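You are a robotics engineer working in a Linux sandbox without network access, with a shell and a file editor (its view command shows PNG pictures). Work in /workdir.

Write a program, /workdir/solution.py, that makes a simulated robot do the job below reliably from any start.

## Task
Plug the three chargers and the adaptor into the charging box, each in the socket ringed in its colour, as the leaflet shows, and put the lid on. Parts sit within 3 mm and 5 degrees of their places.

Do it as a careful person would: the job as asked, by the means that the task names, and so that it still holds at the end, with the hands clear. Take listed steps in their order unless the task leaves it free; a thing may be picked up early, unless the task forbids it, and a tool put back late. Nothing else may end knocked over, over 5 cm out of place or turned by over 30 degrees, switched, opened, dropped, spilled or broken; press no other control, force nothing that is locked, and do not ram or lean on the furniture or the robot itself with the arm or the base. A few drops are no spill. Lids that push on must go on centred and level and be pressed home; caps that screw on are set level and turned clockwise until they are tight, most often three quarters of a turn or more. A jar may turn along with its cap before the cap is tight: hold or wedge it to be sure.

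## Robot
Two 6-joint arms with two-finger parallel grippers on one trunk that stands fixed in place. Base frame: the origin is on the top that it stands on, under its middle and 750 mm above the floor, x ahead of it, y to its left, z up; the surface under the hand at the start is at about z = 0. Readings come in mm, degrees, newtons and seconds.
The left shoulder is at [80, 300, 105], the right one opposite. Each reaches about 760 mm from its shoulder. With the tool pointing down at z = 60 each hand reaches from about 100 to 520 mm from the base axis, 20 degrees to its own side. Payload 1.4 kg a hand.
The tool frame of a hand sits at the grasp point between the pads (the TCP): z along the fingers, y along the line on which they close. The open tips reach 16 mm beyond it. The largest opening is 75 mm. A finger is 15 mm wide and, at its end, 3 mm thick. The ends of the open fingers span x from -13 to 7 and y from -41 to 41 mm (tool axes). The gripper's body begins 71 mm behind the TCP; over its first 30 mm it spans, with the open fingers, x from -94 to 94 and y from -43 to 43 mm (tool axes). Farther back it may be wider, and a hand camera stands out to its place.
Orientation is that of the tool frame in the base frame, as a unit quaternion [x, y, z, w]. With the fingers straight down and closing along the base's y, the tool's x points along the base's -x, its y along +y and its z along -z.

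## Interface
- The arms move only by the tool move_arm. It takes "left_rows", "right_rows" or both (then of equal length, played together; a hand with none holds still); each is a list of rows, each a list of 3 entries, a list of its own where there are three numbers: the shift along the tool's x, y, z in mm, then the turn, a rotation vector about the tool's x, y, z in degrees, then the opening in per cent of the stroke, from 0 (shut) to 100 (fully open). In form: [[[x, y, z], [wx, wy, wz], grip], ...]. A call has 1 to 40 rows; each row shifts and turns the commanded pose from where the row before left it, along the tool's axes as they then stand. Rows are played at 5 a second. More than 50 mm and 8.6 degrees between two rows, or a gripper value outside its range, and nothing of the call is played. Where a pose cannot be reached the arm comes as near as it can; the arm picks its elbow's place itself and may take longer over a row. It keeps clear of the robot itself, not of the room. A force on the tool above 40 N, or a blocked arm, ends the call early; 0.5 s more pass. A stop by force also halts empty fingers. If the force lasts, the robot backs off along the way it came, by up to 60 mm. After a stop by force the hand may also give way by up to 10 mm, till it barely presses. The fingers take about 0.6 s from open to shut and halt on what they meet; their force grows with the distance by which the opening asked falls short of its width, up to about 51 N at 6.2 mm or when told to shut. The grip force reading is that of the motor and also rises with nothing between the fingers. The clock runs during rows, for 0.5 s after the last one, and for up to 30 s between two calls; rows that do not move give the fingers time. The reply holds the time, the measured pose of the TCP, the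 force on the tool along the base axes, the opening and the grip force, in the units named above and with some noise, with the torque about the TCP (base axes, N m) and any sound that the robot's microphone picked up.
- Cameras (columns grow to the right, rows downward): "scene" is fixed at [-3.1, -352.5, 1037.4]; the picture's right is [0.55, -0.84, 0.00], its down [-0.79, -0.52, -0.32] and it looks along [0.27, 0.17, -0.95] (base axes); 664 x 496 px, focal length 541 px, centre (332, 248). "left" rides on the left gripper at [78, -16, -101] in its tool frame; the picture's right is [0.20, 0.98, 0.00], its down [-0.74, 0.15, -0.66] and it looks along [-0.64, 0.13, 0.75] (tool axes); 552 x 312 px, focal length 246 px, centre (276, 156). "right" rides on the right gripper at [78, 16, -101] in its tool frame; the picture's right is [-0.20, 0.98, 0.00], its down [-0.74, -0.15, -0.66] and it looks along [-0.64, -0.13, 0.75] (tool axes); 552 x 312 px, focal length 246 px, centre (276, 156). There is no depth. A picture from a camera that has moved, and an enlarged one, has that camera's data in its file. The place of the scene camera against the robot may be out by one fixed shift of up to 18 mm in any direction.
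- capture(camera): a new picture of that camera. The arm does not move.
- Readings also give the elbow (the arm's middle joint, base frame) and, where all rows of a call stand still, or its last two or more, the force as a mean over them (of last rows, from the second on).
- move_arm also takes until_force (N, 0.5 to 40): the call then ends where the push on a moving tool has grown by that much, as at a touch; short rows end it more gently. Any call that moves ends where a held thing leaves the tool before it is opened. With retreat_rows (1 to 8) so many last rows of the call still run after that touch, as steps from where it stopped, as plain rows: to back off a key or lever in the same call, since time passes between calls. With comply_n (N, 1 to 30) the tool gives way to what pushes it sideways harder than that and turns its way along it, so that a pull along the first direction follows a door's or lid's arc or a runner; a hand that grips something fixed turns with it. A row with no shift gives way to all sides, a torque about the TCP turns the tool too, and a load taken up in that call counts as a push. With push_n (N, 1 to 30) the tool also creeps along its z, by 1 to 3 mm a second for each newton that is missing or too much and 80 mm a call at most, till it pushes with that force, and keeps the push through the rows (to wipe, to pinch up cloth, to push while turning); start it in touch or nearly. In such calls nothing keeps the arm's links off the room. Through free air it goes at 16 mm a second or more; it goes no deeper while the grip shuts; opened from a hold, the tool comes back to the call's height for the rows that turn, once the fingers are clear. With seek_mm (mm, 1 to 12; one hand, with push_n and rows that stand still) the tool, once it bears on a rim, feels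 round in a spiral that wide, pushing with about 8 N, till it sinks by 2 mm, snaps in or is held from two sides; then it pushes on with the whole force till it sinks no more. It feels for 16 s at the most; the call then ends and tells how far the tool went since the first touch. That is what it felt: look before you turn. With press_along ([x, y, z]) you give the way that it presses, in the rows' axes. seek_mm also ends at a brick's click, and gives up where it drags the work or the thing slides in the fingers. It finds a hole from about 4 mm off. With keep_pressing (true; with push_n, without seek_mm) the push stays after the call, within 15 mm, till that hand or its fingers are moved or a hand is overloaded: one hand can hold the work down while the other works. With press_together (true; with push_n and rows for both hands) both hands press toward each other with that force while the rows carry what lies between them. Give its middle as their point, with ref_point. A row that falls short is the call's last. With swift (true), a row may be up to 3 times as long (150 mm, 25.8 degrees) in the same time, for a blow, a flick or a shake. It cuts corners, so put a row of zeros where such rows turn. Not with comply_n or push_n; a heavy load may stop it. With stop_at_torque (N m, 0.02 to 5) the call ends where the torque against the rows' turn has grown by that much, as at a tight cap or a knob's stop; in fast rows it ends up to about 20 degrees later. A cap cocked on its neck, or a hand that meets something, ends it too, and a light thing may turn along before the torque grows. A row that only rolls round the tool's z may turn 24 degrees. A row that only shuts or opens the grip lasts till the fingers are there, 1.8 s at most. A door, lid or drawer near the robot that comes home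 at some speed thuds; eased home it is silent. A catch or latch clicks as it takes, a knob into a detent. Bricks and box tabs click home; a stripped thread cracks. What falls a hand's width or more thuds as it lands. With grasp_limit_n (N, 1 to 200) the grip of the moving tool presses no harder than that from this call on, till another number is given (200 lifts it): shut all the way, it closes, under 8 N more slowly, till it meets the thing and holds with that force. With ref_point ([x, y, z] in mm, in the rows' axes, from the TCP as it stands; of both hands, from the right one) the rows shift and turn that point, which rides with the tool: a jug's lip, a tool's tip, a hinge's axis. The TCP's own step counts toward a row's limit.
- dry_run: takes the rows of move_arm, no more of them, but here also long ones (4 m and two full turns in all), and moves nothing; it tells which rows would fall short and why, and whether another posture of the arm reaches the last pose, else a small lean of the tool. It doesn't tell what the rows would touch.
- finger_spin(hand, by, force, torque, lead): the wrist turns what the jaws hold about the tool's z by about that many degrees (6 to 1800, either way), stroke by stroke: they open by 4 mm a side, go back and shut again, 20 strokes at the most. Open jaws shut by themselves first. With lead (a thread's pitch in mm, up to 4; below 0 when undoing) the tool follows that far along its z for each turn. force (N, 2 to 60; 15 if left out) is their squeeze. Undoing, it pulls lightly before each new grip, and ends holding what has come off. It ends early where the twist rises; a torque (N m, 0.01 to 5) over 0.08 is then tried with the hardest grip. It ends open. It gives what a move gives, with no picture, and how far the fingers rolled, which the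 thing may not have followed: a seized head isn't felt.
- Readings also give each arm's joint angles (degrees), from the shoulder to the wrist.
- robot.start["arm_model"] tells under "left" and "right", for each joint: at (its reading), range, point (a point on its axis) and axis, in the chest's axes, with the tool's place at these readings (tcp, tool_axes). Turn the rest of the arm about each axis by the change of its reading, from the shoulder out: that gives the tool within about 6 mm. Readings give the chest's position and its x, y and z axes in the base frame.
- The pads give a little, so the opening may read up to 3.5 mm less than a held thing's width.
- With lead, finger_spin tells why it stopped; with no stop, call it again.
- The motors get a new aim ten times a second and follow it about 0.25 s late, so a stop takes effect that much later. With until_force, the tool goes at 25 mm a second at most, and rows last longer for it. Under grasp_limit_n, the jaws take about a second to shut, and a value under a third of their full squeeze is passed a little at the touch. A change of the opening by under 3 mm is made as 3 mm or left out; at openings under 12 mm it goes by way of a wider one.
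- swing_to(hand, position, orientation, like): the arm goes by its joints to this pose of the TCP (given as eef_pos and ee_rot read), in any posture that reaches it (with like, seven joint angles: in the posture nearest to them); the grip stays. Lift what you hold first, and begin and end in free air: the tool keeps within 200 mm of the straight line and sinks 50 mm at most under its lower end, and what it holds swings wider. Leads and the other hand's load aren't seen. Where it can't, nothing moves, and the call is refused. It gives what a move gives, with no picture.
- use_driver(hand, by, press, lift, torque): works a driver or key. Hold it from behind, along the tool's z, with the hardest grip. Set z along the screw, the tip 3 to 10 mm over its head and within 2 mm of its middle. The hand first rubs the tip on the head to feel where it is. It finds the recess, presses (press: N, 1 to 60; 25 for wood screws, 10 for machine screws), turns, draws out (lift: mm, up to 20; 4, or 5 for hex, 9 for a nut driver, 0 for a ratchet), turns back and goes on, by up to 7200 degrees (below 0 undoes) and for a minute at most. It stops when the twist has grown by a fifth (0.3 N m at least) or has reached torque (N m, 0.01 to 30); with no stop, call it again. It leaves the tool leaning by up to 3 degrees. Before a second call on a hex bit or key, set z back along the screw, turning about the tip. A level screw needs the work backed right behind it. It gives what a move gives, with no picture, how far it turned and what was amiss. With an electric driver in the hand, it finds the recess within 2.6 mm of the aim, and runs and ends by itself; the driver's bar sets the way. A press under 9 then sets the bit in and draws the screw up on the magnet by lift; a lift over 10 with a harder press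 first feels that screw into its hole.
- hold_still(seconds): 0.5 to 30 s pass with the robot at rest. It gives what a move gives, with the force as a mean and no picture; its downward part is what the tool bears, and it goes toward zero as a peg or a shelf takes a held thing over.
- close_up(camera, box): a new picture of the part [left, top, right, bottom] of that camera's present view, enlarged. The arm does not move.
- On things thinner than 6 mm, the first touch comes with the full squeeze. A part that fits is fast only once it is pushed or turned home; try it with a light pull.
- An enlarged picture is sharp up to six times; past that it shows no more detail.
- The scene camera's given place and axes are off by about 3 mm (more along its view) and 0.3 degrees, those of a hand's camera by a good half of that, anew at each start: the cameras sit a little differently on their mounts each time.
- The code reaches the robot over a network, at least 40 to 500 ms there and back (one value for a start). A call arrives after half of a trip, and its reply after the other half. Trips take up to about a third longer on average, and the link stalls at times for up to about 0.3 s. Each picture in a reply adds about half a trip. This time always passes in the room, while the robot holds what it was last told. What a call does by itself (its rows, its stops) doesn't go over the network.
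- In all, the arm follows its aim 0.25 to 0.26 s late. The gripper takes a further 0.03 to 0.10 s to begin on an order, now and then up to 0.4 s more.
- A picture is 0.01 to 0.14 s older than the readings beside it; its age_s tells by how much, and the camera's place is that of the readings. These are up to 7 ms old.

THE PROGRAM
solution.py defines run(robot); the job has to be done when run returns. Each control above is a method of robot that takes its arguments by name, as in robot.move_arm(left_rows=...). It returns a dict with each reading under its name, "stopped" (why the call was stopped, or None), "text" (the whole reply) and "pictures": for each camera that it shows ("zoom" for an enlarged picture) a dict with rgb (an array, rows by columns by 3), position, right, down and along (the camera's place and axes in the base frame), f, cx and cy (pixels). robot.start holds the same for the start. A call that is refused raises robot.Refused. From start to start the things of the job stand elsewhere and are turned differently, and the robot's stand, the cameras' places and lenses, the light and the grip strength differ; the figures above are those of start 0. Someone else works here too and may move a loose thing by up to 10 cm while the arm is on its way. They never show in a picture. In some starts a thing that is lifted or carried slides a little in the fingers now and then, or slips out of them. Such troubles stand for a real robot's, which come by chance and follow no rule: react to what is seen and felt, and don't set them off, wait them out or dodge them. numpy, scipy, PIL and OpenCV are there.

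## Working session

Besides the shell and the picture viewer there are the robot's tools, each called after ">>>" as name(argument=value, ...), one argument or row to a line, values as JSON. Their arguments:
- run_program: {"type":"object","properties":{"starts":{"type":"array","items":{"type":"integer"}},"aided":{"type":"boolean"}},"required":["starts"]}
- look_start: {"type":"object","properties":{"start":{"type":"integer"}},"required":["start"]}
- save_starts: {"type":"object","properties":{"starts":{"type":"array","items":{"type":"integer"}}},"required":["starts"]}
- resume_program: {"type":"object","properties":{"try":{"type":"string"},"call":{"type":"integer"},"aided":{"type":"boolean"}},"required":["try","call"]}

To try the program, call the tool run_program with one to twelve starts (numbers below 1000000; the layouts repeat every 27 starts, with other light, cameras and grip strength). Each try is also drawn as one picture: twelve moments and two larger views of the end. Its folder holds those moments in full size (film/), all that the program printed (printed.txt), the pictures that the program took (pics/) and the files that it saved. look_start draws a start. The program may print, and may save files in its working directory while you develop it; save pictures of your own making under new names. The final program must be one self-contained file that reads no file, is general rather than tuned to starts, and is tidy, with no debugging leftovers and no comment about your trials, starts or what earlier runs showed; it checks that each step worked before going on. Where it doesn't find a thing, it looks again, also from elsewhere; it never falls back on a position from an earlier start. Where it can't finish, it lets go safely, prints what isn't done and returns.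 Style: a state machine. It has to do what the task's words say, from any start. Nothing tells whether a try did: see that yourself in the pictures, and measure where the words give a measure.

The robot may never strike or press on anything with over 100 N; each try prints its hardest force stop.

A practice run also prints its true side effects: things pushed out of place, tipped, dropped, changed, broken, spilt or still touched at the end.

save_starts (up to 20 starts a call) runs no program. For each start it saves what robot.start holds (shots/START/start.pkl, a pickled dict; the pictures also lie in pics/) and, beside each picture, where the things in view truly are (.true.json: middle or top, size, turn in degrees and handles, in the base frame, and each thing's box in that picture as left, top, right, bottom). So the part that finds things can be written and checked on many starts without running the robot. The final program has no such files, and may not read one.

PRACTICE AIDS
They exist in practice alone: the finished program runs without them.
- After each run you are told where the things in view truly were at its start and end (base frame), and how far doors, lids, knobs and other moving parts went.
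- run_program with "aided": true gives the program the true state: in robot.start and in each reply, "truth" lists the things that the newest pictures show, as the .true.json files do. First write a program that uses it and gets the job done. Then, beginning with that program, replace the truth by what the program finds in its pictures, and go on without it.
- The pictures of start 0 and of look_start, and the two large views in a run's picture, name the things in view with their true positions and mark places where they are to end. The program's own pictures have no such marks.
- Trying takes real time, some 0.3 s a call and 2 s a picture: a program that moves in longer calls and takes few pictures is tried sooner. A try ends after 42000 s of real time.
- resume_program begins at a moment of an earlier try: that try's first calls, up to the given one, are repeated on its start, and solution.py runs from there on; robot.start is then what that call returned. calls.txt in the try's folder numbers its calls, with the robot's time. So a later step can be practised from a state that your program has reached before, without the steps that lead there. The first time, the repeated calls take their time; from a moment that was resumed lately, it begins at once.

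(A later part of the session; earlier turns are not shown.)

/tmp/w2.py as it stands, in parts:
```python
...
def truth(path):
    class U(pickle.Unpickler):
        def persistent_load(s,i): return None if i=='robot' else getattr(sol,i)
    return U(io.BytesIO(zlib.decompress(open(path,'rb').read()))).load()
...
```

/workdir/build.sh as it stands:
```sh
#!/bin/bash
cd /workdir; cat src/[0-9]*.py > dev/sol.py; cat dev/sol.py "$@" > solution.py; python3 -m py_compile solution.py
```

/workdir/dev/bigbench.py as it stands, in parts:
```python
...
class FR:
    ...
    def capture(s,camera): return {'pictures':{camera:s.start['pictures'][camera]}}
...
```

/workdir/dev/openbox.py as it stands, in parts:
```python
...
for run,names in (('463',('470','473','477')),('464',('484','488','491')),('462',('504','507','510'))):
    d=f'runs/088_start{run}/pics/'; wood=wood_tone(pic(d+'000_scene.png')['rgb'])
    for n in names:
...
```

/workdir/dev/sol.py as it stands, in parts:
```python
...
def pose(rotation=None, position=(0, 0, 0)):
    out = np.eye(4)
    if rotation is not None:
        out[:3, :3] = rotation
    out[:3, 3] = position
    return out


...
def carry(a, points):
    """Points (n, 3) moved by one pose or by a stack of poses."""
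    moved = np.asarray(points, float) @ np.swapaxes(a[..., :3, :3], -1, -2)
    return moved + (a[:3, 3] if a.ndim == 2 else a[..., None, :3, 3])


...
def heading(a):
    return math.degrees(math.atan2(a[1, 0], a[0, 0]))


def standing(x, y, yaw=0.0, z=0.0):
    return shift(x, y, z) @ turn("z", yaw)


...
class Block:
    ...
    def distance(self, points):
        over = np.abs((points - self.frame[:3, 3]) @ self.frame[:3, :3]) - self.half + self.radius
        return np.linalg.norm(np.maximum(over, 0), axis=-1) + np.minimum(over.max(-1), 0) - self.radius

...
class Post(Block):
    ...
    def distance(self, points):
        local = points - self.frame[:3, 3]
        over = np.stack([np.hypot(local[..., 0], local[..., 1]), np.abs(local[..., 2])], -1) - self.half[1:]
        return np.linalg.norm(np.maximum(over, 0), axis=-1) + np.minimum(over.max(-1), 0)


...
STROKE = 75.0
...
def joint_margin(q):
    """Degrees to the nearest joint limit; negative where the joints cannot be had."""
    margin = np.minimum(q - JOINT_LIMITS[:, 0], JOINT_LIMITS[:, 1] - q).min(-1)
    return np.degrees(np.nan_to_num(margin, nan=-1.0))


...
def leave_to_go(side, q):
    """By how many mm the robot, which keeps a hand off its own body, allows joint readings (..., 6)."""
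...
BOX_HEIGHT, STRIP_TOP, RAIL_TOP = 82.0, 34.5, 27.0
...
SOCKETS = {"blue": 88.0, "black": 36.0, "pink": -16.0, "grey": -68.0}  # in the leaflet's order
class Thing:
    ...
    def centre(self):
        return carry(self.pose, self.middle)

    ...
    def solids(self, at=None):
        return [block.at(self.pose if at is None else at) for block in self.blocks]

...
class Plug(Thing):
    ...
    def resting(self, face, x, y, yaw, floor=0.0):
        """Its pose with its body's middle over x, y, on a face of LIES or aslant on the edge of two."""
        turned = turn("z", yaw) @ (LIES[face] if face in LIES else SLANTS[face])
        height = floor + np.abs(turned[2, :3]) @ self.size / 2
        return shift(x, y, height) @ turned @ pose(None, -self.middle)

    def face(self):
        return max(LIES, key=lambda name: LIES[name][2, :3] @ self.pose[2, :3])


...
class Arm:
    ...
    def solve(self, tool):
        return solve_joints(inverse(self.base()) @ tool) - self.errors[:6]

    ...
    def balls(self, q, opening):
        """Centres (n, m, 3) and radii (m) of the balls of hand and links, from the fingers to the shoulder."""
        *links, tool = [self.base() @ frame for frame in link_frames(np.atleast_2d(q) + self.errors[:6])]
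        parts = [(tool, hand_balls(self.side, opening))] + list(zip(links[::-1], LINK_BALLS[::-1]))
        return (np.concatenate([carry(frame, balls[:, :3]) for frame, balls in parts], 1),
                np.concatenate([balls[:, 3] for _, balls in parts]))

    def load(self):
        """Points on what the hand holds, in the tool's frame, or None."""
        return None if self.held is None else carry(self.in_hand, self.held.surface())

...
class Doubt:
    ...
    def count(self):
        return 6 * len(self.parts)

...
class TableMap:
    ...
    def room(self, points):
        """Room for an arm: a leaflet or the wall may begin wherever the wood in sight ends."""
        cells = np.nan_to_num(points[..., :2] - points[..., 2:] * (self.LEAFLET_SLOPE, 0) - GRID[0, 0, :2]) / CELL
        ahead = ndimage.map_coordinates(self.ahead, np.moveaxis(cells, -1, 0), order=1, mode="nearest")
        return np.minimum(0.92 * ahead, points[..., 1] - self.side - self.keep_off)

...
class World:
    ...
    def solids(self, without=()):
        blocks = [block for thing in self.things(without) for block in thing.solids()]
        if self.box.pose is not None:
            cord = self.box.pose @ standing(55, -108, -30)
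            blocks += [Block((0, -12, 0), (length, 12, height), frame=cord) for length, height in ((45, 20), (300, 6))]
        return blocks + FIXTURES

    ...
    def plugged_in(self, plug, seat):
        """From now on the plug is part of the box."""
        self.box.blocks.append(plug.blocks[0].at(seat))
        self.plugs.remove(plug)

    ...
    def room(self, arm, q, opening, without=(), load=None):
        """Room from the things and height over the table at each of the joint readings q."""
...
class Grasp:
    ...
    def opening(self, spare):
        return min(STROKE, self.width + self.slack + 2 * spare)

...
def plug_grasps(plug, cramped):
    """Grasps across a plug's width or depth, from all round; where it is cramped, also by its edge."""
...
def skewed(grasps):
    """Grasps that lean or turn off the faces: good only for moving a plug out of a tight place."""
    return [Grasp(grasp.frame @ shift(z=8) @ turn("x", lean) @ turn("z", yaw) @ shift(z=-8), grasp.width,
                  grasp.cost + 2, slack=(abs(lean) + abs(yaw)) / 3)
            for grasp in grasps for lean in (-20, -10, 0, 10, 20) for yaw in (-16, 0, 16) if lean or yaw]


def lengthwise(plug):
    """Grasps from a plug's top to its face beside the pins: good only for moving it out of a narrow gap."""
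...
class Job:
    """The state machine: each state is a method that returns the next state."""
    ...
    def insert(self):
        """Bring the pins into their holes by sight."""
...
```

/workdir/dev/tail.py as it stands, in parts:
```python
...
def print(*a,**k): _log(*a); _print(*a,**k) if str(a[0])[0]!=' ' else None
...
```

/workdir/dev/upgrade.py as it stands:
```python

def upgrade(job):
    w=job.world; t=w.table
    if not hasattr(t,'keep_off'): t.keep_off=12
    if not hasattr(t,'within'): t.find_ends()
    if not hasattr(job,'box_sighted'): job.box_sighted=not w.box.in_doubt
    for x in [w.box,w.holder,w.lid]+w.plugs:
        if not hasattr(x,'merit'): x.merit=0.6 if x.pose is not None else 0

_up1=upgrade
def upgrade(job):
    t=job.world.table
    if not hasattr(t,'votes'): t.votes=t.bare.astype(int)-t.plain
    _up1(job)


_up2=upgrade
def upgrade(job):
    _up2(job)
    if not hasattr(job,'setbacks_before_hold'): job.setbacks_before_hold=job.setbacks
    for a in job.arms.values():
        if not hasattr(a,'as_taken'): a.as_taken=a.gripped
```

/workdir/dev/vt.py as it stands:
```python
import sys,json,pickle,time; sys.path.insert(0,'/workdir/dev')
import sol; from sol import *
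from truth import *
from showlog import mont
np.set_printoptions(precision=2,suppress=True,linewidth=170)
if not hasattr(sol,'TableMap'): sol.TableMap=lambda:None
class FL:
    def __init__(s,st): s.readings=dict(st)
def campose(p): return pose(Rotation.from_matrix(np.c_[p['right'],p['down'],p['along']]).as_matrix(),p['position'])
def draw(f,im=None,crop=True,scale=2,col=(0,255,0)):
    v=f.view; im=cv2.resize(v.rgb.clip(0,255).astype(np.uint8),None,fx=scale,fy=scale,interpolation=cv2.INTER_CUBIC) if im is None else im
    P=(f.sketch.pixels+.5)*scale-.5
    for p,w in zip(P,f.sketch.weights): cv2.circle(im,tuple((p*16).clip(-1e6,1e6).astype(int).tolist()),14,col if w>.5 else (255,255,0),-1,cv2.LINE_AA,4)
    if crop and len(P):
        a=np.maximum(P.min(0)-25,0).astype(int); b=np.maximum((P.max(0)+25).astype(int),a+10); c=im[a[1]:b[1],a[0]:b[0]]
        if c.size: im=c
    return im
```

```bash
cd /workdir && cat dev/sol.py | head -20; cat > dev/t092.py <<'E'
import sys; sys.path.insert(0,'/workdir/dev')
from snap import *
j=load('/workdir/runs/092_start483/snap_276_choose.bin'); w=j.world; p=j.part
print(p.centre(),p.face(),heading(p.pose),p.pose[:3,:3].round(2)*10, j.truth['pink charger'])
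G=plug_grasps(p,True); opts=G+skewed(G[::3])+lengthwise(p)
for arm in j.arms.values():
    tools=np.array([p.pose@g.frame for g in opts]); q=arm.solve(tools)
    tl=np.degrees(np.arctan2(tools[:,2,0],-tools[:,2,2])); ok=(joint_margin(q)>0)&(np.abs(tools[:,2,1])<0.45)&(tl>-63)&(tl<52)
    res=[]
    for k in np.flatnonzero(ok):
        g=opts[k]; op=min(STROKE,g.opening(0)+9)
        r,h=w.room(arm,q[k],op,without=[p]); l=leave_to_go(arm.side,q[k])
        pts,rad=arm.balls(q[k],op); d=w.distance(pts[:,:-3],rad[:-3],w.solids([p]))
        res.append((min(r[0],h[0]),l,d[0],h[0],joint_margin(q[k]),tl[k],g.width,g.slack))
    res=np.array(res); print(arm.side,len(res))
    if len(res): print(res[np.argsort(-res[:,0])[:8]])
E
python3 dev/t092.py; grep -c "heard: snap" runs/0[89]*/log.txt | head -0
python3 - <<'E'
import glob,re
n=0;bad=[]
for f in sorted(glob.glob('/workdir/runs/0[3-9]*/log.txt')):
    L=open(f).read().split('\n'); last=None
    for i,l in enumerate(L):
        if '== insert' in l or '== press_top' in l: last=i
        if '== check_plug' in l and last is not None:
            nxt=next((x for x in L[i+1:] if '==' in x or 'SETBACK' in x),'')
            if 'next_part' in nxt:
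                n+=1
                if not any('snap' in x for x in L[last:i]): bad.append((f.split('/')[-2],l[:6],L[last][:20],L[i+1][6:110]))
print(n,len(bad)); [print(b) for b in bad[-30:]]
E
```

```text
"""Plug three chargers and an adaptor into the charging box and put the lid on.

A lying plug cannot be pushed into a socket with the grasp that lifts it, so it
is stood in the slot of the charger holder and taken again from above.  The
joint readings are too coarse for the pin holes: every grasp and insertion is
aimed by fitting the things' edges in the hand camera's pictures.

Lengths are in mm, poses are 4 x 4 matrices in the base frame.
"""
import collections
import itertools
import math
import re

import cv2
import numpy as np
from scipy import ndimage
from scipy.optimize import least_squares
from scipy.spatial import ConvexHull
from scipy.spatial.transform import Rotation
[ 23.3 -68.4  16. ] back -70.45106362538104 [[ 3.3  0.2 -9.4]
 [-9.4 -0.  -3.3]
 [-0.1 10.   0.2]] {'name': 'pink charger', 'centre': [35.0, -62.0, 14.0], 'size': [36.0, 28.0, 57.0], 'yaw': -69.0, 'tilt': 90, 'foot_top_z': [0.0, 28.0]}
left 887
[[ -5.8  -5.6  -5.8  -0.7  29.1  40.9  36.    0. ]
 [ -6.5  -6.5  -5.9   6.1  27.5  36.9  36.    0. ]
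 [ -7.3  -5.4  -7.3  -0.7  17.9 -53.4  36.    3.3]
 [ -7.4  -1.2  -7.4   2.4  27.6  33.4  36.    3.3]
 [ -7.4  -5.   -7.4   4.2  24.8  21.2  36.    3.3]
 [ -7.5  -7.5  -6.3   6.1  25.8  32.9  36.    0. ]
 [ -7.5  -2.1  -7.5  -1.3  27.9  41.4  36.    3.3]
 [ -7.5  -6.1  -7.5   8.3  26.3  29.3  36.    3.3]]
right 1063
[[ -5.4  -1.8  -5.4  -4.3   1.   43.1  36.    0. ]
 [ -5.5  -3.3  -5.5   2.7   2.3  39.1  36.    0. ]
 [ -5.6  -5.   -5.6   6.4   3.9  35.1  36.    0. ]
 [ -6.1  -6.   -6.1   0.1   1.8  43.1  36.    0. ]
 [ -6.5  -6.5   6.4  19.9  23.4 -36.6  38.    1. ]
 [ -6.8  -6.8  -5.8   6.5   5.6  31.1  36.    0. ]
 [ -7.2   1.   -7.2   2.8   1.   35.6  36.    3.3]
 [ -7.2  -2.4  -7.2   5.5   8.9  22.5  36.    5.3]]
457 0
```

```bash
cd /workdir && python3 - <<'E'
import glob,re,collections
tot=0
for f in sorted(glob.glob('/workdir/runs/0[3-9]*/log.txt')):
    s=open(f).read()
    if 'DROP' in s: continue
    n=s.count('has slipped out'); c=s.count('cannot be taken'); g=re.findall(r'Giving up: (.*)',s)
    if n: print(f.split('/')[-2],n,'cannot',c,'nowhere',s.count('not where it was'),'notfound',s.count('not found'),g[:1]); tot+=n
print(tot)
E
for d in runs/091_start*; do echo "$d $(ls $d/pics | grep scene.png | awk -F_ '$1>30' | tr '\n' ' ' | sed 's/_scene.png//g')"; done
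```

```text
031_start0 1 cannot 0 nowhere 1 notfound 0 []
037_start15 1 cannot 0 nowhere 0 notfound 0 ['the right arm was stopped on its way: stopped in row 5 (right hand): the arm was blocked (forearm on something outside); the commanded pose is now the measured one.']
038_start1 1 cannot 0 nowhere 0 notfound 0 []
038_start10 1 cannot 0 nowhere 0 notfound 0 []
038_start15 2 cannot 0 nowhere 0 notfound 0 []
038_start7 1 cannot 0 nowhere 0 notfound 0 []
039_start18 1 cannot 0 nowhere 0 notfound 0 ['there is no place to take the pink part to.']
039_start20 1 cannot 0 nowhere 2 notfound 1 []
039_start23 1 cannot 7 nowhere 0 notfound 5 ['neither arm can take the pink part.']
039_start25 1 cannot 0 nowhere 1 notfound 0 []
041_start27 1 cannot 0 nowhere 1 notfound 0 []
042_start47 1 cannot 0 nowhere 0 notfound 0 []
042_start54 1 cannot 0 nowhere 1 notfound 0 []
042_start74 1 cannot 0 nowhere 1 notfound 0 []
043_start62 3 cannot 0 nowhere 0 notfound 0 []
044_start82 1 cannot 0 nowhere 1 notfound 0 []
044_start84 2 cannot 0 nowhere 0 notfound 0 []
044_start92 1 cannot 0 nowhere 1 notfound 0 []
044_start95 1 cannot 0 nowhere 0 notfound 0 []
044_start97 1 cannot 0 nowhere 0 notfound 1 []
052_start225 2 cannot 0 nowhere 0 notfound 0 []
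052_start229 2 cannot 0 nowhere 1 notfound 0 []
052_start36 1 cannot 0 nowhere 0 notfound 0 []
053_start278 1 cannot 0 nowhere 1 notfound 0 []
053_start313 1 cannot 0 nowhere 1 notfound 0 []
056_start400 5 cannot 0 nowhere 1 notfound 0 []
057_start400 3 cannot 0 nowhere 4 notfound 0 ['the grey part is not where it was.']
075_start446 2 cannot 0 nowhere 0 notfound 0 []
076_start446 1 cannot 0 nowhere 0 notfound 0 []
077_start437 2 cannot 0 nowhere 1 notfound 0 []
078_start110 1 cannot 0 nowhere 0 notfound 0 []
078_start430 1 cannot 0 nowhere 1 notfound 0 []
078_start434 1 cannot 0 nowhere 0 notfound 0 []
079_start440 1 cannot 0 nowhere 1 notfound 0 []
080_start431 3 cannot 0 nowhere 0 notfound 0 []
080_start442 1 cannot 0 nowhere 0 notfound 0 []
080_start443 1 cannot 0 nowhere 0 notfound 0 []
080_start445 2 cannot 1 nowhere 0 notfound 0 []
087_start1001 1 cannot 0 nowhere 1 notfound 1 []
087_start1007 2 cannot 0 nowhere 0 notfound 0 []
087_start1015 1 cannot 0 nowhere 0 notfound 0 []
087_start1023 4 cannot 0 nowhere 0 notfound 0 []
089_start464 3 cannot 0 nowhere 1 notfound 0 []
089_start466 2 cannot 0 nowhere 0 notfound 0 []
090_start466 3 cannot 0 nowhere 1 notfound 0 []
092_start483 1 cannot 18 nowhere 0 notfound 0 ['neither arm can take the pink part.']
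72
runs/091_start473 
runs/091_start474 
runs/091_start475 033 055 069 403 412 421 
runs/091_start476 138 286 476 485 494 539 548 557 
runs/091_start477 
runs/091_start478 
runs/091_start479 519 
runs/091_start480 034 042 231 241 250 316 325 334 378 387 396 
runs/091_start481 
runs/091_start482 
runs/091_start483 322 482 518 527 536 
runs/091_start485 
```

```bash
cd /workdir && cat > dev/x483.py <<'E'

# ---- dev: take up try 091_start483 after the adaptor's fall (three chargers are in)
_begin=Job.begin
def begin(s):
    w=s.world
    for p in list(w.plugs[:3]):
        w.plugged_in(p,standing(0,SOCKETS[p.name],90,STRIP_TOP)); s.waiting.remove(p)
    g=w.plugs[0]; g.first_pose=g.resting('back',275,-258,45); g.last_pose=g.resting('bottom',320,-120,90,60); s.lost_at=carry(g.last_pose,g.middle)
    g.taken_at=carry(g.first_pose,g.middle)
    return _begin(s)
Job.begin=begin
E
./build.sh dev/tail.py dev/x483.py; cat src/50_vision.py | sed -n 130,315p
```

```text
class Sketch:
    """The edges and painted patches of a thing that a view should show, in the thing's frame."""

    def __init__(self, view, thing, where, others, held=False):
        self.view, self.held = view, held
        eye = carry(inverse(where), view.eye)
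        spacing = max(2.0, thing.spacing * min(np.linalg.norm(eye) / 400, 1))
        edges = [np.c_[rows, np.tile((0, part), (len(rows), 1))]
                 for part, rows in enumerate(block.edges(eye, spacing) for block in thing.blocks)]
        patches = [(block.paint, block.patches(eye, 3 * thing.spacing)) for block in thing.blocks if block.paint]
        for middle, inner, outer, paint in thing.marks:
            angles = np.linspace(0, 2 * math.pi, 36 if inner else 12, endpoint=False)
            rays = np.c_[np.cos(angles), np.sin(angles), np.zeros(len(angles))]
            tangents = np.cross(rays, (0, 0, 1))
            edges += [np.c_[middle + radius * rays, tangents, rays, np.tile((1.5, sign, -1), (len(rays), 1))]
                      for radius, sign in ((inner, -1), (outer, 1)) if radius]
            patches += [(paint, middle + (inner + outer) / 2 * rays[::3])] * bool(paint)
        edges = np.vstack(edges)
        self.whole = edges[:, 9].sum()

        def shown(points):
            placed = carry(where, points)
            hidden = np.zeros(len(points), bool)
            for block in thing.blocks:
                hidden |= block.hides(eye, points, 0.1 + 0.42 * block.radius)
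            for block in others:
                hidden |= block.hides(view.eye, placed, 0.1)
            for piece in view.fingers if held else ():
                hidden |= covered(ConvexHull(piece).equations, view.eye, placed, 2.2)
            return ~hidden

        edges = edges[view.inside(view.project(carry(where, edges[:, :3])), -50)]
        edges = edges[shown(edges[:, :3])]
        self.points, self.directions, self.outward = edges[:, :3], edges[:, 3:6], edges[:, 6:9]
        self.weights, self.signs, self.parts = edges[:, 9:].T  # a sign tells the lighter side
        outline = (self.parts == 0) & (self.weights == 1) & (isinstance(thing, Plug) and not held)
        self.halo = (thing.name, self.points[outline] + 4 * self.outward[outline])
        self.patches = [(paint, points[shown(points)]) for paint, points in patches if len(points)]
        self.place(where)

    def place(self, where):
        """Find the edges' pixels and outward normals in the picture."""
        self.pixels = self.view.project(carry(where, self.points))
        along, out = (self.view.project(carry(where, self.points + step / 10)) - self.pixels
                      for step in (self.directions, self.outward))
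        self.normals = unit(along[:, ::-1] * (-1, 1))
        self.normals *= np.where((self.normals * out).sum(1, keepdims=True) < 0, -1, 1)
        self.scales = self.view.f / np.maximum(self.view.depth(carry(where, self.points)), 1.0)  # pixels a mm

    def look_up(self, points, poses):
        """Rows and columns of the points under each pose, and which of them can be seen."""
        pixels = self.view.project(carry(poses, points))
        columns, rows = np.moveaxis(pixels.round().clip(0, self.view.size - 1).astype(int), -1, 0)
        return rows, columns, self.view.inside(pixels) * (1.0 if self.held else self.view.clear[rows, columns])

    def strength(self, poses, spread, pick):
        """For each pose: the weight of the picked edges that are in sight, and their mean strength."""
        bins = np.round(np.arctan2(*self.normals[pick].T[::-1]) * BINS / math.pi).astype(int) % BINS
        rows, columns, seen = self.look_up(self.points[pick], poses)
        seen = seen * self.weights[pick]
        return seen.sum(1), (self.view.edge_map(spread)[bins, rows, columns] * seen).sum(1) / (seen.sum(1) + 1e-6)

    def likeness(self, poses, patches, unseen=0.0):
        """For each pose: how like their paints the patches in sight are."""
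        likes, counts = np.zeros((2, len(poses)))
        for paint, points in patches:
            if len(points):
                rows, columns, seen = self.look_up(points[::1 + len(points) // 40], poses)
                likes += (self.view.likeness(paint)[rows, columns] * seen).sum(1) / (seen.sum(1) + 1)
                counts += seen.sum(1) / (seen.sum(1) + 1)
        return (likes + 0.01 * unseen) / (counts + 0.01)

    def merit(self, poses, spread, every=1):
        """How well each pose explains the picture: near 0.8 at best, near 0 by chance."""
        weight, strength = self.strength(poses, spread, slice(None, None, every))
        halo = self.likeness(poses, [self.halo]) * (0.25 if self.view.fingers else 0.5)
        colour = 0.5 * (self.likeness(poses, self.patches, 0.5) - 0.5) - halo
        return (every * weight / self.whole) ** 0.35 * (strength - 0.3 + colour)

    def slopes(self, doubt, start, scores):
        """How the edges' pixels move with the doubt's scores: (edges, 2, scores)."""
        poses = doubt.poses(start, np.vstack([scores, scores + 1e-3 * np.eye(len(scores))]))
        pixels = self.view.project(carry(poses, self.points))
        return np.moveaxis(pixels[1:] - pixels[0], 0, -1) / 1e-3

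    def search(self, reach):
        """How far along its normal each edge truly lies, in pixels, and how clear it is."""
        view = self.view
        steps = np.arange(-reach - 1, reach + 1.01, 0.25)
        lines = self.pixels[:, None] + steps[:, None] * self.normals[:, None]
        beside = (self.normals[:, ::-1] * (-1, 1) * np.where(self.signs == 0, 1.3, 0.5)[:, None])[:, None]
        colours = sum(view.sample(view.rgb, lines + k * beside) for k in (-1, 0, 1)) / 3
        lightest = colours.min(2)
        change = np.where(self.signs[:, None] == 0, contrast(colours[:, 6:] - colours[:, :-6]),
                          self.signs[:, None] * (lightest[:, 6:] - lightest[:, :-6]))
        change = change / (colours.mean((1, 2))[:, None] + 40)
        before, middle, after, steps = change[:, :-2], change[:, 1:-1], change[:, 2:], steps[4:-4]
        peaks = np.maximum(middle, 0) * (middle >= before) * (middle > after)
        best = (np.sqrt(peaks) * np.exp(-0.5 * (steps / reach) ** 2)).argmax(1)
        before, middle, after, peaks = (a[np.arange(len(best)), best] for a in (before, middle, after, peaks))
        found = steps[best] + 0.125 * ((before - after) / (before + after - 2 * middle - 1e-9)).clip(-1, 1)
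        usable = view.inside(lines[:, [0, -1]]).all(1)
        if not self.held:
            usable &= view.sample(view.clear, lines[:, ::4]).min(1) > 0.5
        return found, usable * peaks ** 2 / (peaks ** 2 + 0.06 ** 2)


class Fit:
    """A thing's pose that best explains a view, starting from a guess with its doubt."""

    def __init__(self, view, thing, start, doubt, others=(), held=False):
        self.view, self.thing, self.start, self.doubt = view, thing, start, doubt
        self.others, self.held = others, held
        self.scores, self.pose = np.zeros(doubt.count()), start
        self.sketch = self.sketched()
        self.merit = -1.0

    def sketched(self):
        return Sketch(self.view, self.thing, self.pose, self.others, self.held)

    def adopt(self, scores):
        self.scores, self.pose = scores, self.doubt.poses(self.start, scores[None])[0]

    def scatter(self, tries):
        """Search the whole doubt at random, then ever nearer to the best tries."""
        sketch, count = self.sketch, self.doubt.count()
        shown = self.view.inside(sketch.pixels, -20)
        if shown.sum() < 8:
            return self
        slopes = sketch.slopes(self.doubt, self.start, self.scores)[shown].reshape(-1, count)
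        stiffness = slopes.T @ slopes / len(slopes)
        spread = 2 ** round(np.clip(math.log2(math.sqrt(np.trace(stiffness)) / 3 + 1e-3), 1, 3))
        chance = np.random.default_rng(0)
        scores = np.vstack([self.scores, 1.2 * chance.standard_normal((tries, count))])
        for size in (spread, spread, max(2, spread // 2), 2):
            merits = sketch.merit(self.doubt.poses(self.start, scores), size, 1 + len(sketch.points) // 150)
            merits = merits - 0.004 * (scores ** 2).sum(1)
            leaders = scores[np.argsort(-merits)[:2 + tries // 300]]
            narrow = np.linalg.cholesky(np.linalg.inv(4 * np.eye(count) + 6 * stiffness / size ** 2))
            jitter = chance.standard_normal((len(leaders), 60, count)) @ narrow.T
            scores = np.vstack([leaders, (leaders[:, None] + jitter).reshape(-1, count)])
        self.adopt(leaders[0])
        self.merit = merits.max()
        return self

    def polish(self):
        """Draw the model's edges onto the picture's by robust least squares."""
        for round_, reach in enumerate((4, 3, 3, 2, 2, 1.5, 1.5)):
            if round_ in (0, 3):
                self.sketch = self.sketched()
            sketch = self.sketch
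            if len(sketch.points) < 8:
                return self
            sketch.place(self.pose)
            found, clear = sketch.search(reach)
            slopes = np.einsum("ni,nik->nk", sketch.normals, sketch.slopes(self.doubt, self.start, self.scores))
            noise = np.hypot(0.6, 0.4 * sketch.scales)
            step = np.zeros(len(self.scores))
            for _ in range(4):
                misses = found - slopes @ step
                weights = sketch.weights * clear / (1 + (misses / (0.5 * reach)) ** 2) ** 2 / noise ** 2
                step = np.linalg.solve(slopes.T @ (slopes * weights[:, None]) + np.eye(len(step)),
                                       slopes.T @ (weights * found) - self.scores)
            self.adopt(self.scores + step)
        sketch.place(self.pose)
        self.merit = sketch.merit(self.pose[None], 0)[0] - 0.002 * self.scores @ self.scores
        return self

    def edges(self):
        """The weight of the edges in sight, and their strength."""
        return [value[0] for value in self.sketch.strength(self.pose[None], 0, slice(None))]

    def share(self):
        """The part of the thing's edges that is in sight."""
        return self.edges()[0] / self.sketch.whole

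    def made_out(self):
        """Whether a thing that was expected near here shows, if only in part."""
        weight, strength = self.edges()
        return self.merit > 0.3 or (weight > 25 and strength > 0.57)

    def pins(self):
        """How many edge points of a plug's pins are in sight, and their strength."""
        return [value[0] for value in self.sketch.strength(self.pose[None], 0, self.sketch.parts > 0)]
```

>>> resume_program(
  try="091_start483",
  call=466,
  aided=true,
)

```text
start 483: the program crashed; ended at 895 s after 0 calls; force stops 0; side effects: none; picture: runs/093_start483/film.png
truly, at the start (base frame, mm): blue charger middle [404.0, -4.0, 13.0], turned 81.0 degrees; black charger middle [123.0, 54.0, 17.0], turned -157.0 degrees; pink charger middle [38.0, -126.0, 14.0], turned -3.0 degrees; grey adaptor middle [275.0, -258.0, 20.0], turned 45.0 degrees; charging box lid middle [307.0, 341.0, 18.0], turned -5.0 degrees; battery cover middle [350.0, 450.0, 8.0], turned -105.0 degrees; charger holder middle [320.0, -155.0, 14.0], turned -90.0 degrees; leaflet middle [599.0, 200.0, 133.0], turned -91.0 degrees; charging box cord middle [543.0, -148.0, 21.0]; camera battery middle [230.0, 460.0, 14.0], turned -15.0 degrees; charging box middle [270.0, 80.0, 41.0], turned -90.0 degrees; camera body middle [337.0, 534.0, 18.0], turned -78.0 degrees; charging box plug middle [687.0, -220.0, 160.0], turned -90.0 degrees; steel thumb nut middle [225.0, 550.0, 8.0], turned 90.0 degrees; leaflet middle [559.0, 690.0, 133.0], turned -90.0 degrees
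truly, at the end (base frame, mm): blue charger middle [270.0, 168.0, 42.0], turned -90.0 degrees; black charger middle [270.0, 116.0, 46.0], turned -90.0 degrees; pink charger middle [270.0, 64.0, 44.0], turned 90.0 degrees; grey adaptor middle [301.0, -76.0, 22.0], turned -4.0 degrees; charging box lid middle [307.0, 341.0, 18.0], turned -5.0 degrees; camera battery middle [230.0, 460.0, 14.0], turned -15.0 degrees; steel thumb nut middle [225.0, 550.0, 8.0], turned 90.0 degrees; battery cover middle [350.0, 450.0, 8.0], turned -105.0 degrees; camera body middle [337.0, 534.0, 18.0], turned -78.0 degrees; charger holder middle [320.0, -155.0, 14.0], turned -90.0 degrees; charging box cord middle [543.0, -148.0, 21.0]; charging box middle [270.0, 80.0, 41.0], turned -90.0 degrees; leaflet middle [559.0, 690.0, 133.0], turned -90.0 degrees
Traceback (most recent call last):
  File "solution.py", line 2487, in run
    else: job=Job(robot); state=job.begin
              ~~~^^^^^^^
  File "solution.py", line 1676, in __init__
    self.eyes = Eyes(self.link, self.world)
                ~~~~^^^^^^^^^^^^^^^^^^^^^^^
  File "solution.py", line 1069, in __init__
    scene = pictures["scene"]
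            ~~~~~~~~^^^^^^^^^
KeyError: 'scene'
```

```bash
cd /workdir && cat >> dev/x483.py <<'E'
_init=Job.__init__
def _init2(s,robot):
    robot.start=dict(robot.start); robot.start['pictures']={c:robot.capture(camera=c)['pictures'][c] for c in ('scene','left','right')}
    _init(s,robot)
Job.__init__=_init2
E
./build.sh dev/tail.py dev/x483.py; tail -22 solution.py | cut -c1-160
```

```text
            try: state=state()
            except Setback as setback:
                _log('!! SETBACK',setback); _print('setback',n,setback,end='; '); state=job.recover(setback)
    except Exception: _log(_tb.format_exc()); _print(_tb.format_exc()[-300:])
    finally:
        open('log.txt','w').write('\n'.join(_S['log'])+'\n'); _pk.dump(_S['fits'],open('fits.pkl','wb'))

# ---- dev: take up try 091_start483 after the adaptor's fall (three chargers are in)
_begin=Job.begin
def begin(s):
    w=s.world
    for p in list(w.plugs[:3]):
        w.plugged_in(p,standing(0,SOCKETS[p.name],90,STRIP_TOP)); s.waiting.remove(p)
    g=w.plugs[0]; g.first_pose=g.resting('back',275,-258,45); g.last_pose=g.resting('bottom',320,-120,90,60); s.lost_at=carry(g.last_pose,g.middle)
    g.taken_at=carry(g.first_pose,g.middle)
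    return _begin(s)
Job.begin=begin
_init=Job.__init__
def _init2(s,robot):
    robot.start=dict(robot.start); robot.start['pictures']={c:robot.capture(camera=c)['pictures'][c] for c in ('scene','left','right')}
    _init(s,robot)
Job.__init__=_init2
```

>>> resume_program(
  try="091_start483",
  call=466,
  aided=true,
)

```text
start 483: the program ran to its end; ended at 5735 s after 1377 calls; force stops 0; side effects: wc camera was pushed out of place; picture: runs/094_start483/film.png
truly, at the start (base frame, mm): blue charger middle [404.0, -4.0, 13.0], turned 81.0 degrees; black charger middle [123.0, 54.0, 17.0], turned -157.0 degrees; pink charger middle [38.0, -126.0, 14.0], turned -3.0 degrees; grey adaptor middle [275.0, -258.0, 20.0], turned 45.0 degrees; charging box lid middle [307.0, 341.0, 18.0], turned -5.0 degrees; battery cover middle [350.0, 450.0, 8.0], turned -105.0 degrees; charger holder middle [320.0, -155.0, 14.0], turned -90.0 degrees; leaflet middle [599.0, 200.0, 133.0], turned -91.0 degrees; charging box cord middle [543.0, -148.0, 21.0]; camera battery middle [230.0, 460.0, 14.0], turned -15.0 degrees; charging box middle [270.0, 80.0, 41.0], turned -90.0 degrees; camera body middle [337.0, 534.0, 18.0], turned -78.0 degrees; charging box plug middle [687.0, -220.0, 160.0], turned -90.0 degrees; steel thumb nut middle [225.0, 550.0, 8.0], turned 90.0 degrees; leaflet middle [559.0, 690.0, 133.0], turned -90.0 degrees
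truly, at the end (base frame, mm): blue charger middle [270.0, 168.0, 42.0], turned -90.0 degrees; black charger middle [270.0, 116.0, 46.0], turned -90.0 degrees; pink charger middle [270.0, 64.0, 44.0], turned 90.0 degrees; grey adaptor middle [301.0, -76.0, 22.0], turned -4.0 degrees; charging box lid middle [307.0, 341.0, 18.0], turned -5.0 degrees; camera battery middle [230.0, 460.0, 14.0], turned -15.0 degrees; steel thumb nut middle [225.0, 550.0, 8.0], turned 90.0 degrees; battery cover middle [350.0, 450.0, 8.0], turned -105.0 degrees; charger holder middle [320.0, -155.0, 14.0], turned -90.0 degrees; camera body middle [271.0, -4.0, 52.0], turned -180.0 degrees; charging box cord middle [543.0, -148.0, 21.0]; charging box middle [270.0, 80.0, 41.0], turned -90.0 degrees; leaflet middle [559.0, 690.0, 133.0], turned -90.0 degrees
setback inspect the grey part is not where it was; setback inspect the grey part is not where it was; setback check_plug the grey part is not in its socket; setback press_top the grey part is not where it was; setback inspect the grey part is not where it was; setback inspect the grey part is not where it was; setback inspect the grey part is not where it was; setback inspect the grey part is not where it was; setback inspect the grey part is not where it was; setback inspect the grey part is not where it was; setback press_top the grey part is not where it was; setback inspect the right arm was stopped in row 12 (right hand): the arm was blocked (forearm on something outside); the commanded pose is now the measured one; setback inspect the grey part is not where it was; setback inspect the grey part is not where it was; setback take the grey part is not where it was; setback press_top the grey part is not where it was; setback inspect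 the grey part is not where it was; setback inspect the grey part is not where it was; Giving up: the grey part is not where it was.
Not done: the grey part, the lid part.
```

```bash
cd /workdir; grep -v "settle\|  cal \| move " runs/094_start483/log.txt | cut -c1-150 | awk '/== take/{c++} c<1' | grep -v "m-0\|m0\.0\|m0\.1" | head -70; grep -n "blocked" -B6 runs/094_start483/log.txt | cut -c1-170 | head -20
```

```text
[3] == begin  t=894 real=1
[4]   fit feet m0.48 sh0.70 st0.84 li0.00 moved [-9.9 -0.3  3.2] [ 0.  -0.   0.2] err 
[6]   fit box m0.57 sh0.65 st0.79 li0.91 moved [ 17.8 -24.4  -1.3] [-0.2 -0.2 -0. ] err [-0.2 -0.4 -1.3]
[7]   fit lid m0.69 sh0.54 st0.94 li0.95 moved [-11.4   0.7  -6. ] [ 0.2 -0.  -0. ] err [ 1.6 -0.3 -6. ]
[8]   fit holder m0.69 sh0.79 st0.83 li0.95 moved [ 4.5 -4.6 -3.4] [-0.1 -0.4 -0.2] err [ 0.5 -1.6 -3.4]
[11]   identify grey m0.25 sh0.37 st0.75 li0.98 ha0.03 pin0/0.00 moved [ 0.9 -0.1 -0. ] [ -1.  -10.7   3.6] err [ -1.6   1.2 -11. ]
[14] == survey  t=894 real=34
[20]   identify grey m0.35 sh0.43 st0.78 li0.97 ha0.04 pin0/0.00 moved [ 2.1 -3.9 -6.2] [-11.7 -16.7   4.8] err [-2.7  1.4 -5.4]
[29]   identify grey m0.41 sh0.43 st0.85 li0.99 ha0.04 pin0/0.00 moved [ 2.2 -3.1 -5.1] [ -9.6 -16.1   4.9] err [ -0.8  -0.5 -11.6]
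[30]   identify grey m0.44 sh0.76 st0.76 li0.88 ha0.16 pin8/0.00 moved [-1.  -0.4  3.3] [-0.5  0.3  0. ] err [ 52.9 614.4  12.5]
[32]   identify grey m0.27 sh0.79 st0.69 li0.86 ha0.03 pin10/0.00 moved [ 0.4  0.6 -0.3] [ 0.9 -0.3 -0.1] err [ 48.7 523.4  20.2]
[32] == choose  t=940 real=86
[32] == inspect  t=940 real=87
[35]   fit box m0.56 sh0.46 st0.81 li0.96 moved [ 1.8 12.3  3.8] [ 0.8 -3.2 -0.8] err [ 1.2 12.2  3.8]
[38]   fit box m0.60 sh0.62 st0.79 li0.93 moved [3.5 0.1 4.4] [ 0.8 -0.7 -0.4] err [2.9 0.1 4.4]
[40]   fit box m0.46 sh0.38 st0.73 li0.93 moved [ 3.9 -2.7 -2. ] [-0.1 -0.1 -0.3] err [ 3.3 -2.7 -2. ]
[42]   fit box m0.57 sh0.55 st0.79 li0.93 moved [-0.3 -0.3  1.1] [-0.  -0.1  0.1] err [-0.9 -0.3  1.1]
[44]   fit box m0.58 sh0.57 st0.80 li0.92 moved [3.2 0.1 0.7] [-0.1 -0.3 -0.2] err [2.7 0.  0.7]
[46]   fit box m0.55 sh0.49 st0.81 li0.90 moved [-0.9  0.6 -2. ] [-0.1 -0.1  0.1] err [-1.4  0.6 -2. ]
[46]    errors [-1.   0.1  0.7  2.5  2.3 -2.1] [10.1  0.3 -0.9] [-0.3  0.1 -0. ] [-2.7 -0.2  0.3] res  [1.6 0.4]
[49]   fit holder m0.46 sh0.22 st0.85 li0.97 moved [-0.1 -0.9 -0.6] [-0.3 -0.  -0.3] err [-0.6 -1.1 -0.6]
[50]   identify grey m0.51 sh0.71 st0.76 li0.98 ha0.28 pin0/0.00 moved [ 0.1  0.2 -0.4] [ 2.9 -0.4 -0.2] err [-10.2  -1.8 -20.6]
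[52]   identify grey m0.43 sh0.73 st0.71 li0.97 ha0.29 pin0/0.00 moved [ 0.4 -1.7 -1.1] [-1.4  0.9  0. ] err [-3.5 -1.6 -2.7]
[57]   identify grey m0.28 sh0.44 st0.62 li0.80 ha0.33 pin0/0.00 moved [ 2.4 -1.3  0.6] [-1.4 -2.5 -1.1] err [-29.4  62.7  30.1]
[59]   fit holder m0.52 sh0.30 st0.87 li0.96 moved [-2.2 -1.7 -1.1] [ 0.3 -0.1  0.1] err [-2.8 -2.8 -1.8]
[67] !! SETBACK the grey part is not where it was
[67] == withdraw  t=1041 real=206
[71] == choose  t=1067 real=209
[71] == survey  t=1067 real=209
[86]   identify grey m0.45 sh0.76 st0.78 li0.86 ha0.16 pin8/0.00 moved [-0.9 -0.4  2.9] [-0.5  0.3 -0. ] err [ 53.  614.4  12.1]
[88]   identify grey m0.25 sh0.79 st0.70 li0.82 ha0.04 pin10/0.00 moved [-0.4  0.1  1.8] [ 1.3  0.1 -1.4] err [ 50.7 523.3  13.9]
[93]   identify grey m0.45 sh0.76 st0.78 li0.88 ha0.16 pin8/0.00 moved [-0.9 -0.3  2.8] [-0.5  0.3  0. ] err [ 53.1 614.4  12. ]
[96]   identify grey m0.25 sh0.40 st0.69 li0.96 ha0.09 pin0/0.00 moved [-2.   0.2  1. ] [ 0.6 -0.9 -0. ] err [-251.1  444.    -2.8]
[97]   identify grey m0.26 sh0.79 st0.71 li0.80 ha0.03 pin10/0.00 moved [0.2 0.5 0.4] [ 1.1 -0.4 -0.1] err [ 48.5 523.3  20.9]
[98]   identify grey m0.22 sh0.40 st0.74 li0.98 ha0.25 pin1/0.00 moved [-3.5  0.7  0.6] [-2.1 -6.3  0.2] err [-259.8 -168.9    4.4]
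[98] == scout  t=1117 real=290
[101]   fit box m0.53 sh0.43 st0.80 li0.92 moved [-3.5 -1.3  3.7] [-0.2  1.4 -0.1] err [-4.  -1.3  3.7]
[103]   fit box m0.62 sh0.63 st0.81 li0.93 moved [ 1.2 -1.7  0.5] [-0.5  0.3  0.2] err [ 0.7 -1.8  0.5]
[105]   fit box m0.57 sh0.48 st0.81 li0.94 moved [0.2 3.3 0.4] [0.3 0.6 0.2] err [-0.4  3.2  0.4]
[107]   fit box m0.58 sh0.54 st0.81 li0.92 moved [2.2 2.1 0.1] [0.2 0.1 0.1] err [1.6 2.1 0.1]
[109]   fit box m0.54 sh0.46 st0.80 li0.92 moved [-0.4 -0.5 -0.4] [ 0.3  0.5 -0.3] err [-0.9 -0.5 -0.4]
[111]   fit box m0.50 sh0.41 st0.79 li0.88 moved [ 1.8 -1.7  0.6] [ 0.1 -0.3  0.3] err [ 1.2 -1.8  0.6]
[111]    errors [-0.1 -0.2 -0.3 -0.5  0.5 -0.1] [-3.7  0.5 -4.4] [ 0.  -0.4 -0. ] [-1.5  0.6  0.3] res  [2.2 0.6]
[115]   identify grey m0.49 sh0.78 st0.66 li0.91 ha0.13 pin11/0.76 moved [-0.2  0.1 -3.3] [-2.8  0.5 -0.5] err [ 32.2 611.   -4.4]
[117]   identify grey m0.35 sh0.35 st0.83 li0.97 ha0.04 pin0/0.00 moved [-0.1 -1.  -0.6] [ 1.6 -1.1 -0.9] err [-195.6  343.9   15.8]
[118]   identify grey m0.33 sh0.58 st0.72 li0.70 ha0.10 pin0/0.00 moved [-2.   1.1  1.4] [ 2.5  2.8 -2.2] err [ 52.6 527.4  -9.1]
[124]   identify grey m0.32 sh0.51 st0.57 li0.85 ha0.17 pin12/0.76 moved [-0.8  2.4 -2.2] [-2.  -2.3 -1.4] err [-227.2  280.8   29. ]
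[128]   identify grey m0.24 sh0.69 st0.56 li0.75 ha0.07 pin0/0.00 moved [ 0.   1.  -1.6] [-3.  -0.9  0.4] err [ 10.  560.1  11.3]
[133]   identify grey m0.49 sh0.53 st0.84 li0.85 ha0.42 pin0/0.00 moved [-0.5 -0.1  3. ] [ 1.9  2.6 -1.3] err [-26.7  79.   38.4]
[137] == choose  t=1248 real=450
[137] == inspect  t=1248 real=451
[141]   identify grey m0.36 sh0.42 st0.82 li0.89 ha0.31 pin0/0.00 moved [-0.1 -0.  -1.5] [-0.8  0.9  0.3] err [-24.6  85.6   0.9]
[143]   identify grey m0.26 sh0.33 st0.74 li0.99 ha0.03 pin0/0.00 moved [ 0.2 -0.5  0.4] [ 1.3 -0.2  0.1] err [ -26.8 -402.    20.2]
[145]   identify grey m0.34 sh0.73 st0.67 li0.88 ha0.35 pin0/0.00 moved [-3.  -0.4  2.5] [-1.1  3.3  0.9] err [-34.3  97.3  35.3]
[146]   identify grey m0.40 sh0.41 st0.79 li0.84 ha0.23 pin0/0.00 moved [-3.1  1.6  7.4] [5.  3.8 4. ] err [-28.8  89.5  36. ]
[149]   identify grey m0.45 sh0.64 st0.80 li0.86 ha0.24 pin0/0.00 moved [ 2.7  0.2 -1.2] [-0.6 -3.5 -1.9] err [-28.1  96.7  25.5]
[155]   identify grey m0.39 sh0.59 st0.78 li0.92 ha0.28 pin0/0.00 moved [-0.   0.3 -0.1] [ 3.2 -0.2  0.1] err [-32.4  91.7   7.9]
[156] !! SETBACK the grey part is not where it was
[156] == withdraw  t=1337 real=572
[160] == choose  t=1369 real=576
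[160] == survey  t=1369 real=576
[175]   identify grey m0.45 sh0.76 st0.77 li0.87 ha0.16 pin8/0.00 moved [-0.9 -0.3  3. ] [-0.4  0.3  0.1] err [ 53.  614.4  12.3]
[177]   identify grey m0.27 sh0.79 st0.71 li0.83 ha0.03 pin10/0.00 moved [ 0.5  0.5 -0.4] [ 1.1 -0.3 -0.1] err [ 48.7 523.2  20. ]
[182]   identify grey m0.45 sh0.76 st0.77 li0.88 ha0.16 pin8/0.00 moved [-0.2  0.3  1.1] [-0.2 -0.1  0.5] err [ 53.4 614.4  11. ]
[185]   identify grey m0.26 sh0.79 st0.71 li0.80 ha0.03 pin10/0.00 moved [ 0.4  0.5 -0.1] [ 1.1 -0.4 -0.1] err [ 48.6 523.3  20.3]
[186]   identify grey m0.22 sh0.39 st0.77 li0.98 ha0.25 pin0/0.00 moved [-3.4  0.4  0.4] [-1.5 -6.1  0.2] err [-260.1 -167.6    7.9]
[187] == scout  t=1420 real=665
[191]   identify grey m0.62 sh1.00 st0.73 li0.99 ha0.22 pin48/0.80 moved [-0.3  0.  -0.7] [-0.2 -0.3  0.3] err [ 37.1 611.5   5.4]
[193]   identify grey m0.35 sh0.37 st0.81 li0.97 ha0.10 pin0/0.00 moved [-0.2  0.3 -0.1] [-0.9 -0.5 -0.7] err [-187.4  346.1   24.1]
[194]   identify grey m0.42 sh0.76 st0.72 li0.78 ha0.07 pin4/0.00 moved [-0.7 -2.4  0.2] [-2.5  1.5  1.4] err [ 42.8 535.3   5.4]
705-[931]   identify grey m0.31 sh0.48 st0.66 li0.87 ha0.18 pin0/0.00 moved [0.2 1.7 1.1] [ 2.4 -0.1 -0.4] err [-233.1 -158.6    1.7]
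706-[932]   identify grey m0.04 sh0.38 st0.47 li0.90 ha0.41 pin0/0.00 moved [-0.6 -0.2 -0. ] [ 0.   0.  -0.4] err [-348.2  218.3   -9.9]
707-[933]   identify grey m0.06 sh0.45 st0.45 li0.87 ha0.65 pin0/0.00 moved [-0.2  0.6  0.4] [ 0.   0.1 -0.7] err [-306.   112.4    7.7]
708-[934]   identify grey m0.36 sh0.59 st0.67 li0.98 ha0.37 pin0/0.00 moved [ 0.4 -0.5 -0.1] [0.8 1.  0.6] err [-335.7 -255.1    2.8]
709-[935]   identify grey m-0.07 sh0.44 st0.26 li0.97 ha0.69 pin0/0.00 moved [ 0.1 -0.4 -0. ] [-0.  -0.   0.1] err [-423.8  -61.2    0.7]
710-[936]   identify grey m0.00 sh0.25 st0.51 li0.90 ha0.03 pin24/0.49 moved [-0.8 -0.2  1.3] [ 0.2 -0.1  2.8] err [-237.5  268.7    5.2]
711:[937]    move {} [-0.5  0.   0.6] [ 0.   0.4 -0.2] ['the right forearm leant on something, up to 21 N', 'stopped in row 12 (right hand): the arm was blocked (forearm 
712:[937] !! SETBACK the right arm was stopped in row 12 (right hand): the arm was blocked (forearm on something outside); the commanded pose is now the measured one
```

```bash
cd /workdir && cat dev/refit.py; cat build.sh; ls dev | tr '\n' ' '
```

```text
import sys,glob; sys.path.insert(0,'/workdir/dev')
from vt import *
import snap,sol
np.set_printoptions(precision=1,suppress=True,linewidth=170)
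def fits(run,name=None,calls=None):
    S=sorted(glob.glob(f'/workdir/{run}/snap_*.bin'),key=lambda p:int(p.split('snap_')[1].split('_')[0]))
    for f in pickle.load(open(f'/workdir/{run}/fits.pkl','rb')):
        if (name and f['name']!=name) or (calls and f['call'] not in calls): continue
        T={t.name:t for t in make_plugs()+[make_box(),make_holder(),make_lid(),make_feet()]}[f['name']]
        if f['name']=='box': T.blocks+=snap.load([s for s in S if int(s.split('snap_')[1].split('_')[0])<f['call']][-1]).world.box.blocks[5:]
        f['thing']=T; f['view']=View(f['pic'],f['cam'],f['wood'],f['fingers'],f['balls']); f['oth']=[Block(-h,h,r,None,fr) for h,r,fr in f['others']]
        f['d']=Doubt(np.eye(4),1,1); f['d'].parts=f['doubt']; yield f
def again(f,tries=900): return Fit(f['view'],f['thing'],f['start'],f['d'],f['oth'],f['held']).scatter(tries).polish()
def err(f,P):
    t=f['truth']; th=f['thing']
    if t is None: return None
    return carry(P,(th.middle[0],0,(th.size[2]-19)/2))-t['centre'] if isinstance(th,Plug) else np.r_[P[:3,3]-np.array(t['centre'])*[1,1,0],(heading(P)-t['yaw']+45)%90-45]
if __name__=='__main__':
    ims=[];lab=[]
    for f in fits(sys.argv[1],sys.argv[2],[int(c) for c in sys.argv[3:]]):
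        g=again(f); print(f['call'],'old',err(f,f['pose']),'new',err(f,g.pose),'m%.2f'%g.merit,np.round(g.edges(),2).tolist()); ims.append(draw(g,crop=False)); lab.append(f['call'])
    mont(ims[-6:],2,690,390,labels=lab[-6:])
#!/bin/bash
cd /workdir; cat src/[0-9]*.py > dev/sol.py; cat dev/sol.py "$@" > solution.py; python3 -m py_compile solution.py
around.sh bigbench.py bigbench2.py bigset.py blind.py boxfit.py cal4.pkl calfit.py clean_055.py clean_061.py clean_081.py clean_088.py clean_091.py col.py colstat.py drops.py ed.py errs.pkl exp1.py exp2.py exp3.py exp4.py exp5.py extra.py fake.py force_right.py guard.py heldset.py heldstat.py heldtest.py idfit.py idstat.py kin.py lidheights.py lidtest.py lidtest2.py log.sh mont.py openbox.py plantest.py plantest2.py plantest3.py prelid.py probe457.py pushes.py refit.py resume.sh rimfit.py rimfit2.py routetest.py scene_poses.pkl short.py showlog.py sightfit.py slides.py slides2.py slips.py snap.py sol.py sol_now.py sol_old.py spotbench.py spotset.py stiff.py summ.py t092.py t1.py t2.py t3.py t4.py tail.py tier3.py tmap.py tmap2.py truth.py upgrade.py verdict.py views.py views_041_start47.pkl vis.py vt.py why.py x483.py 
```

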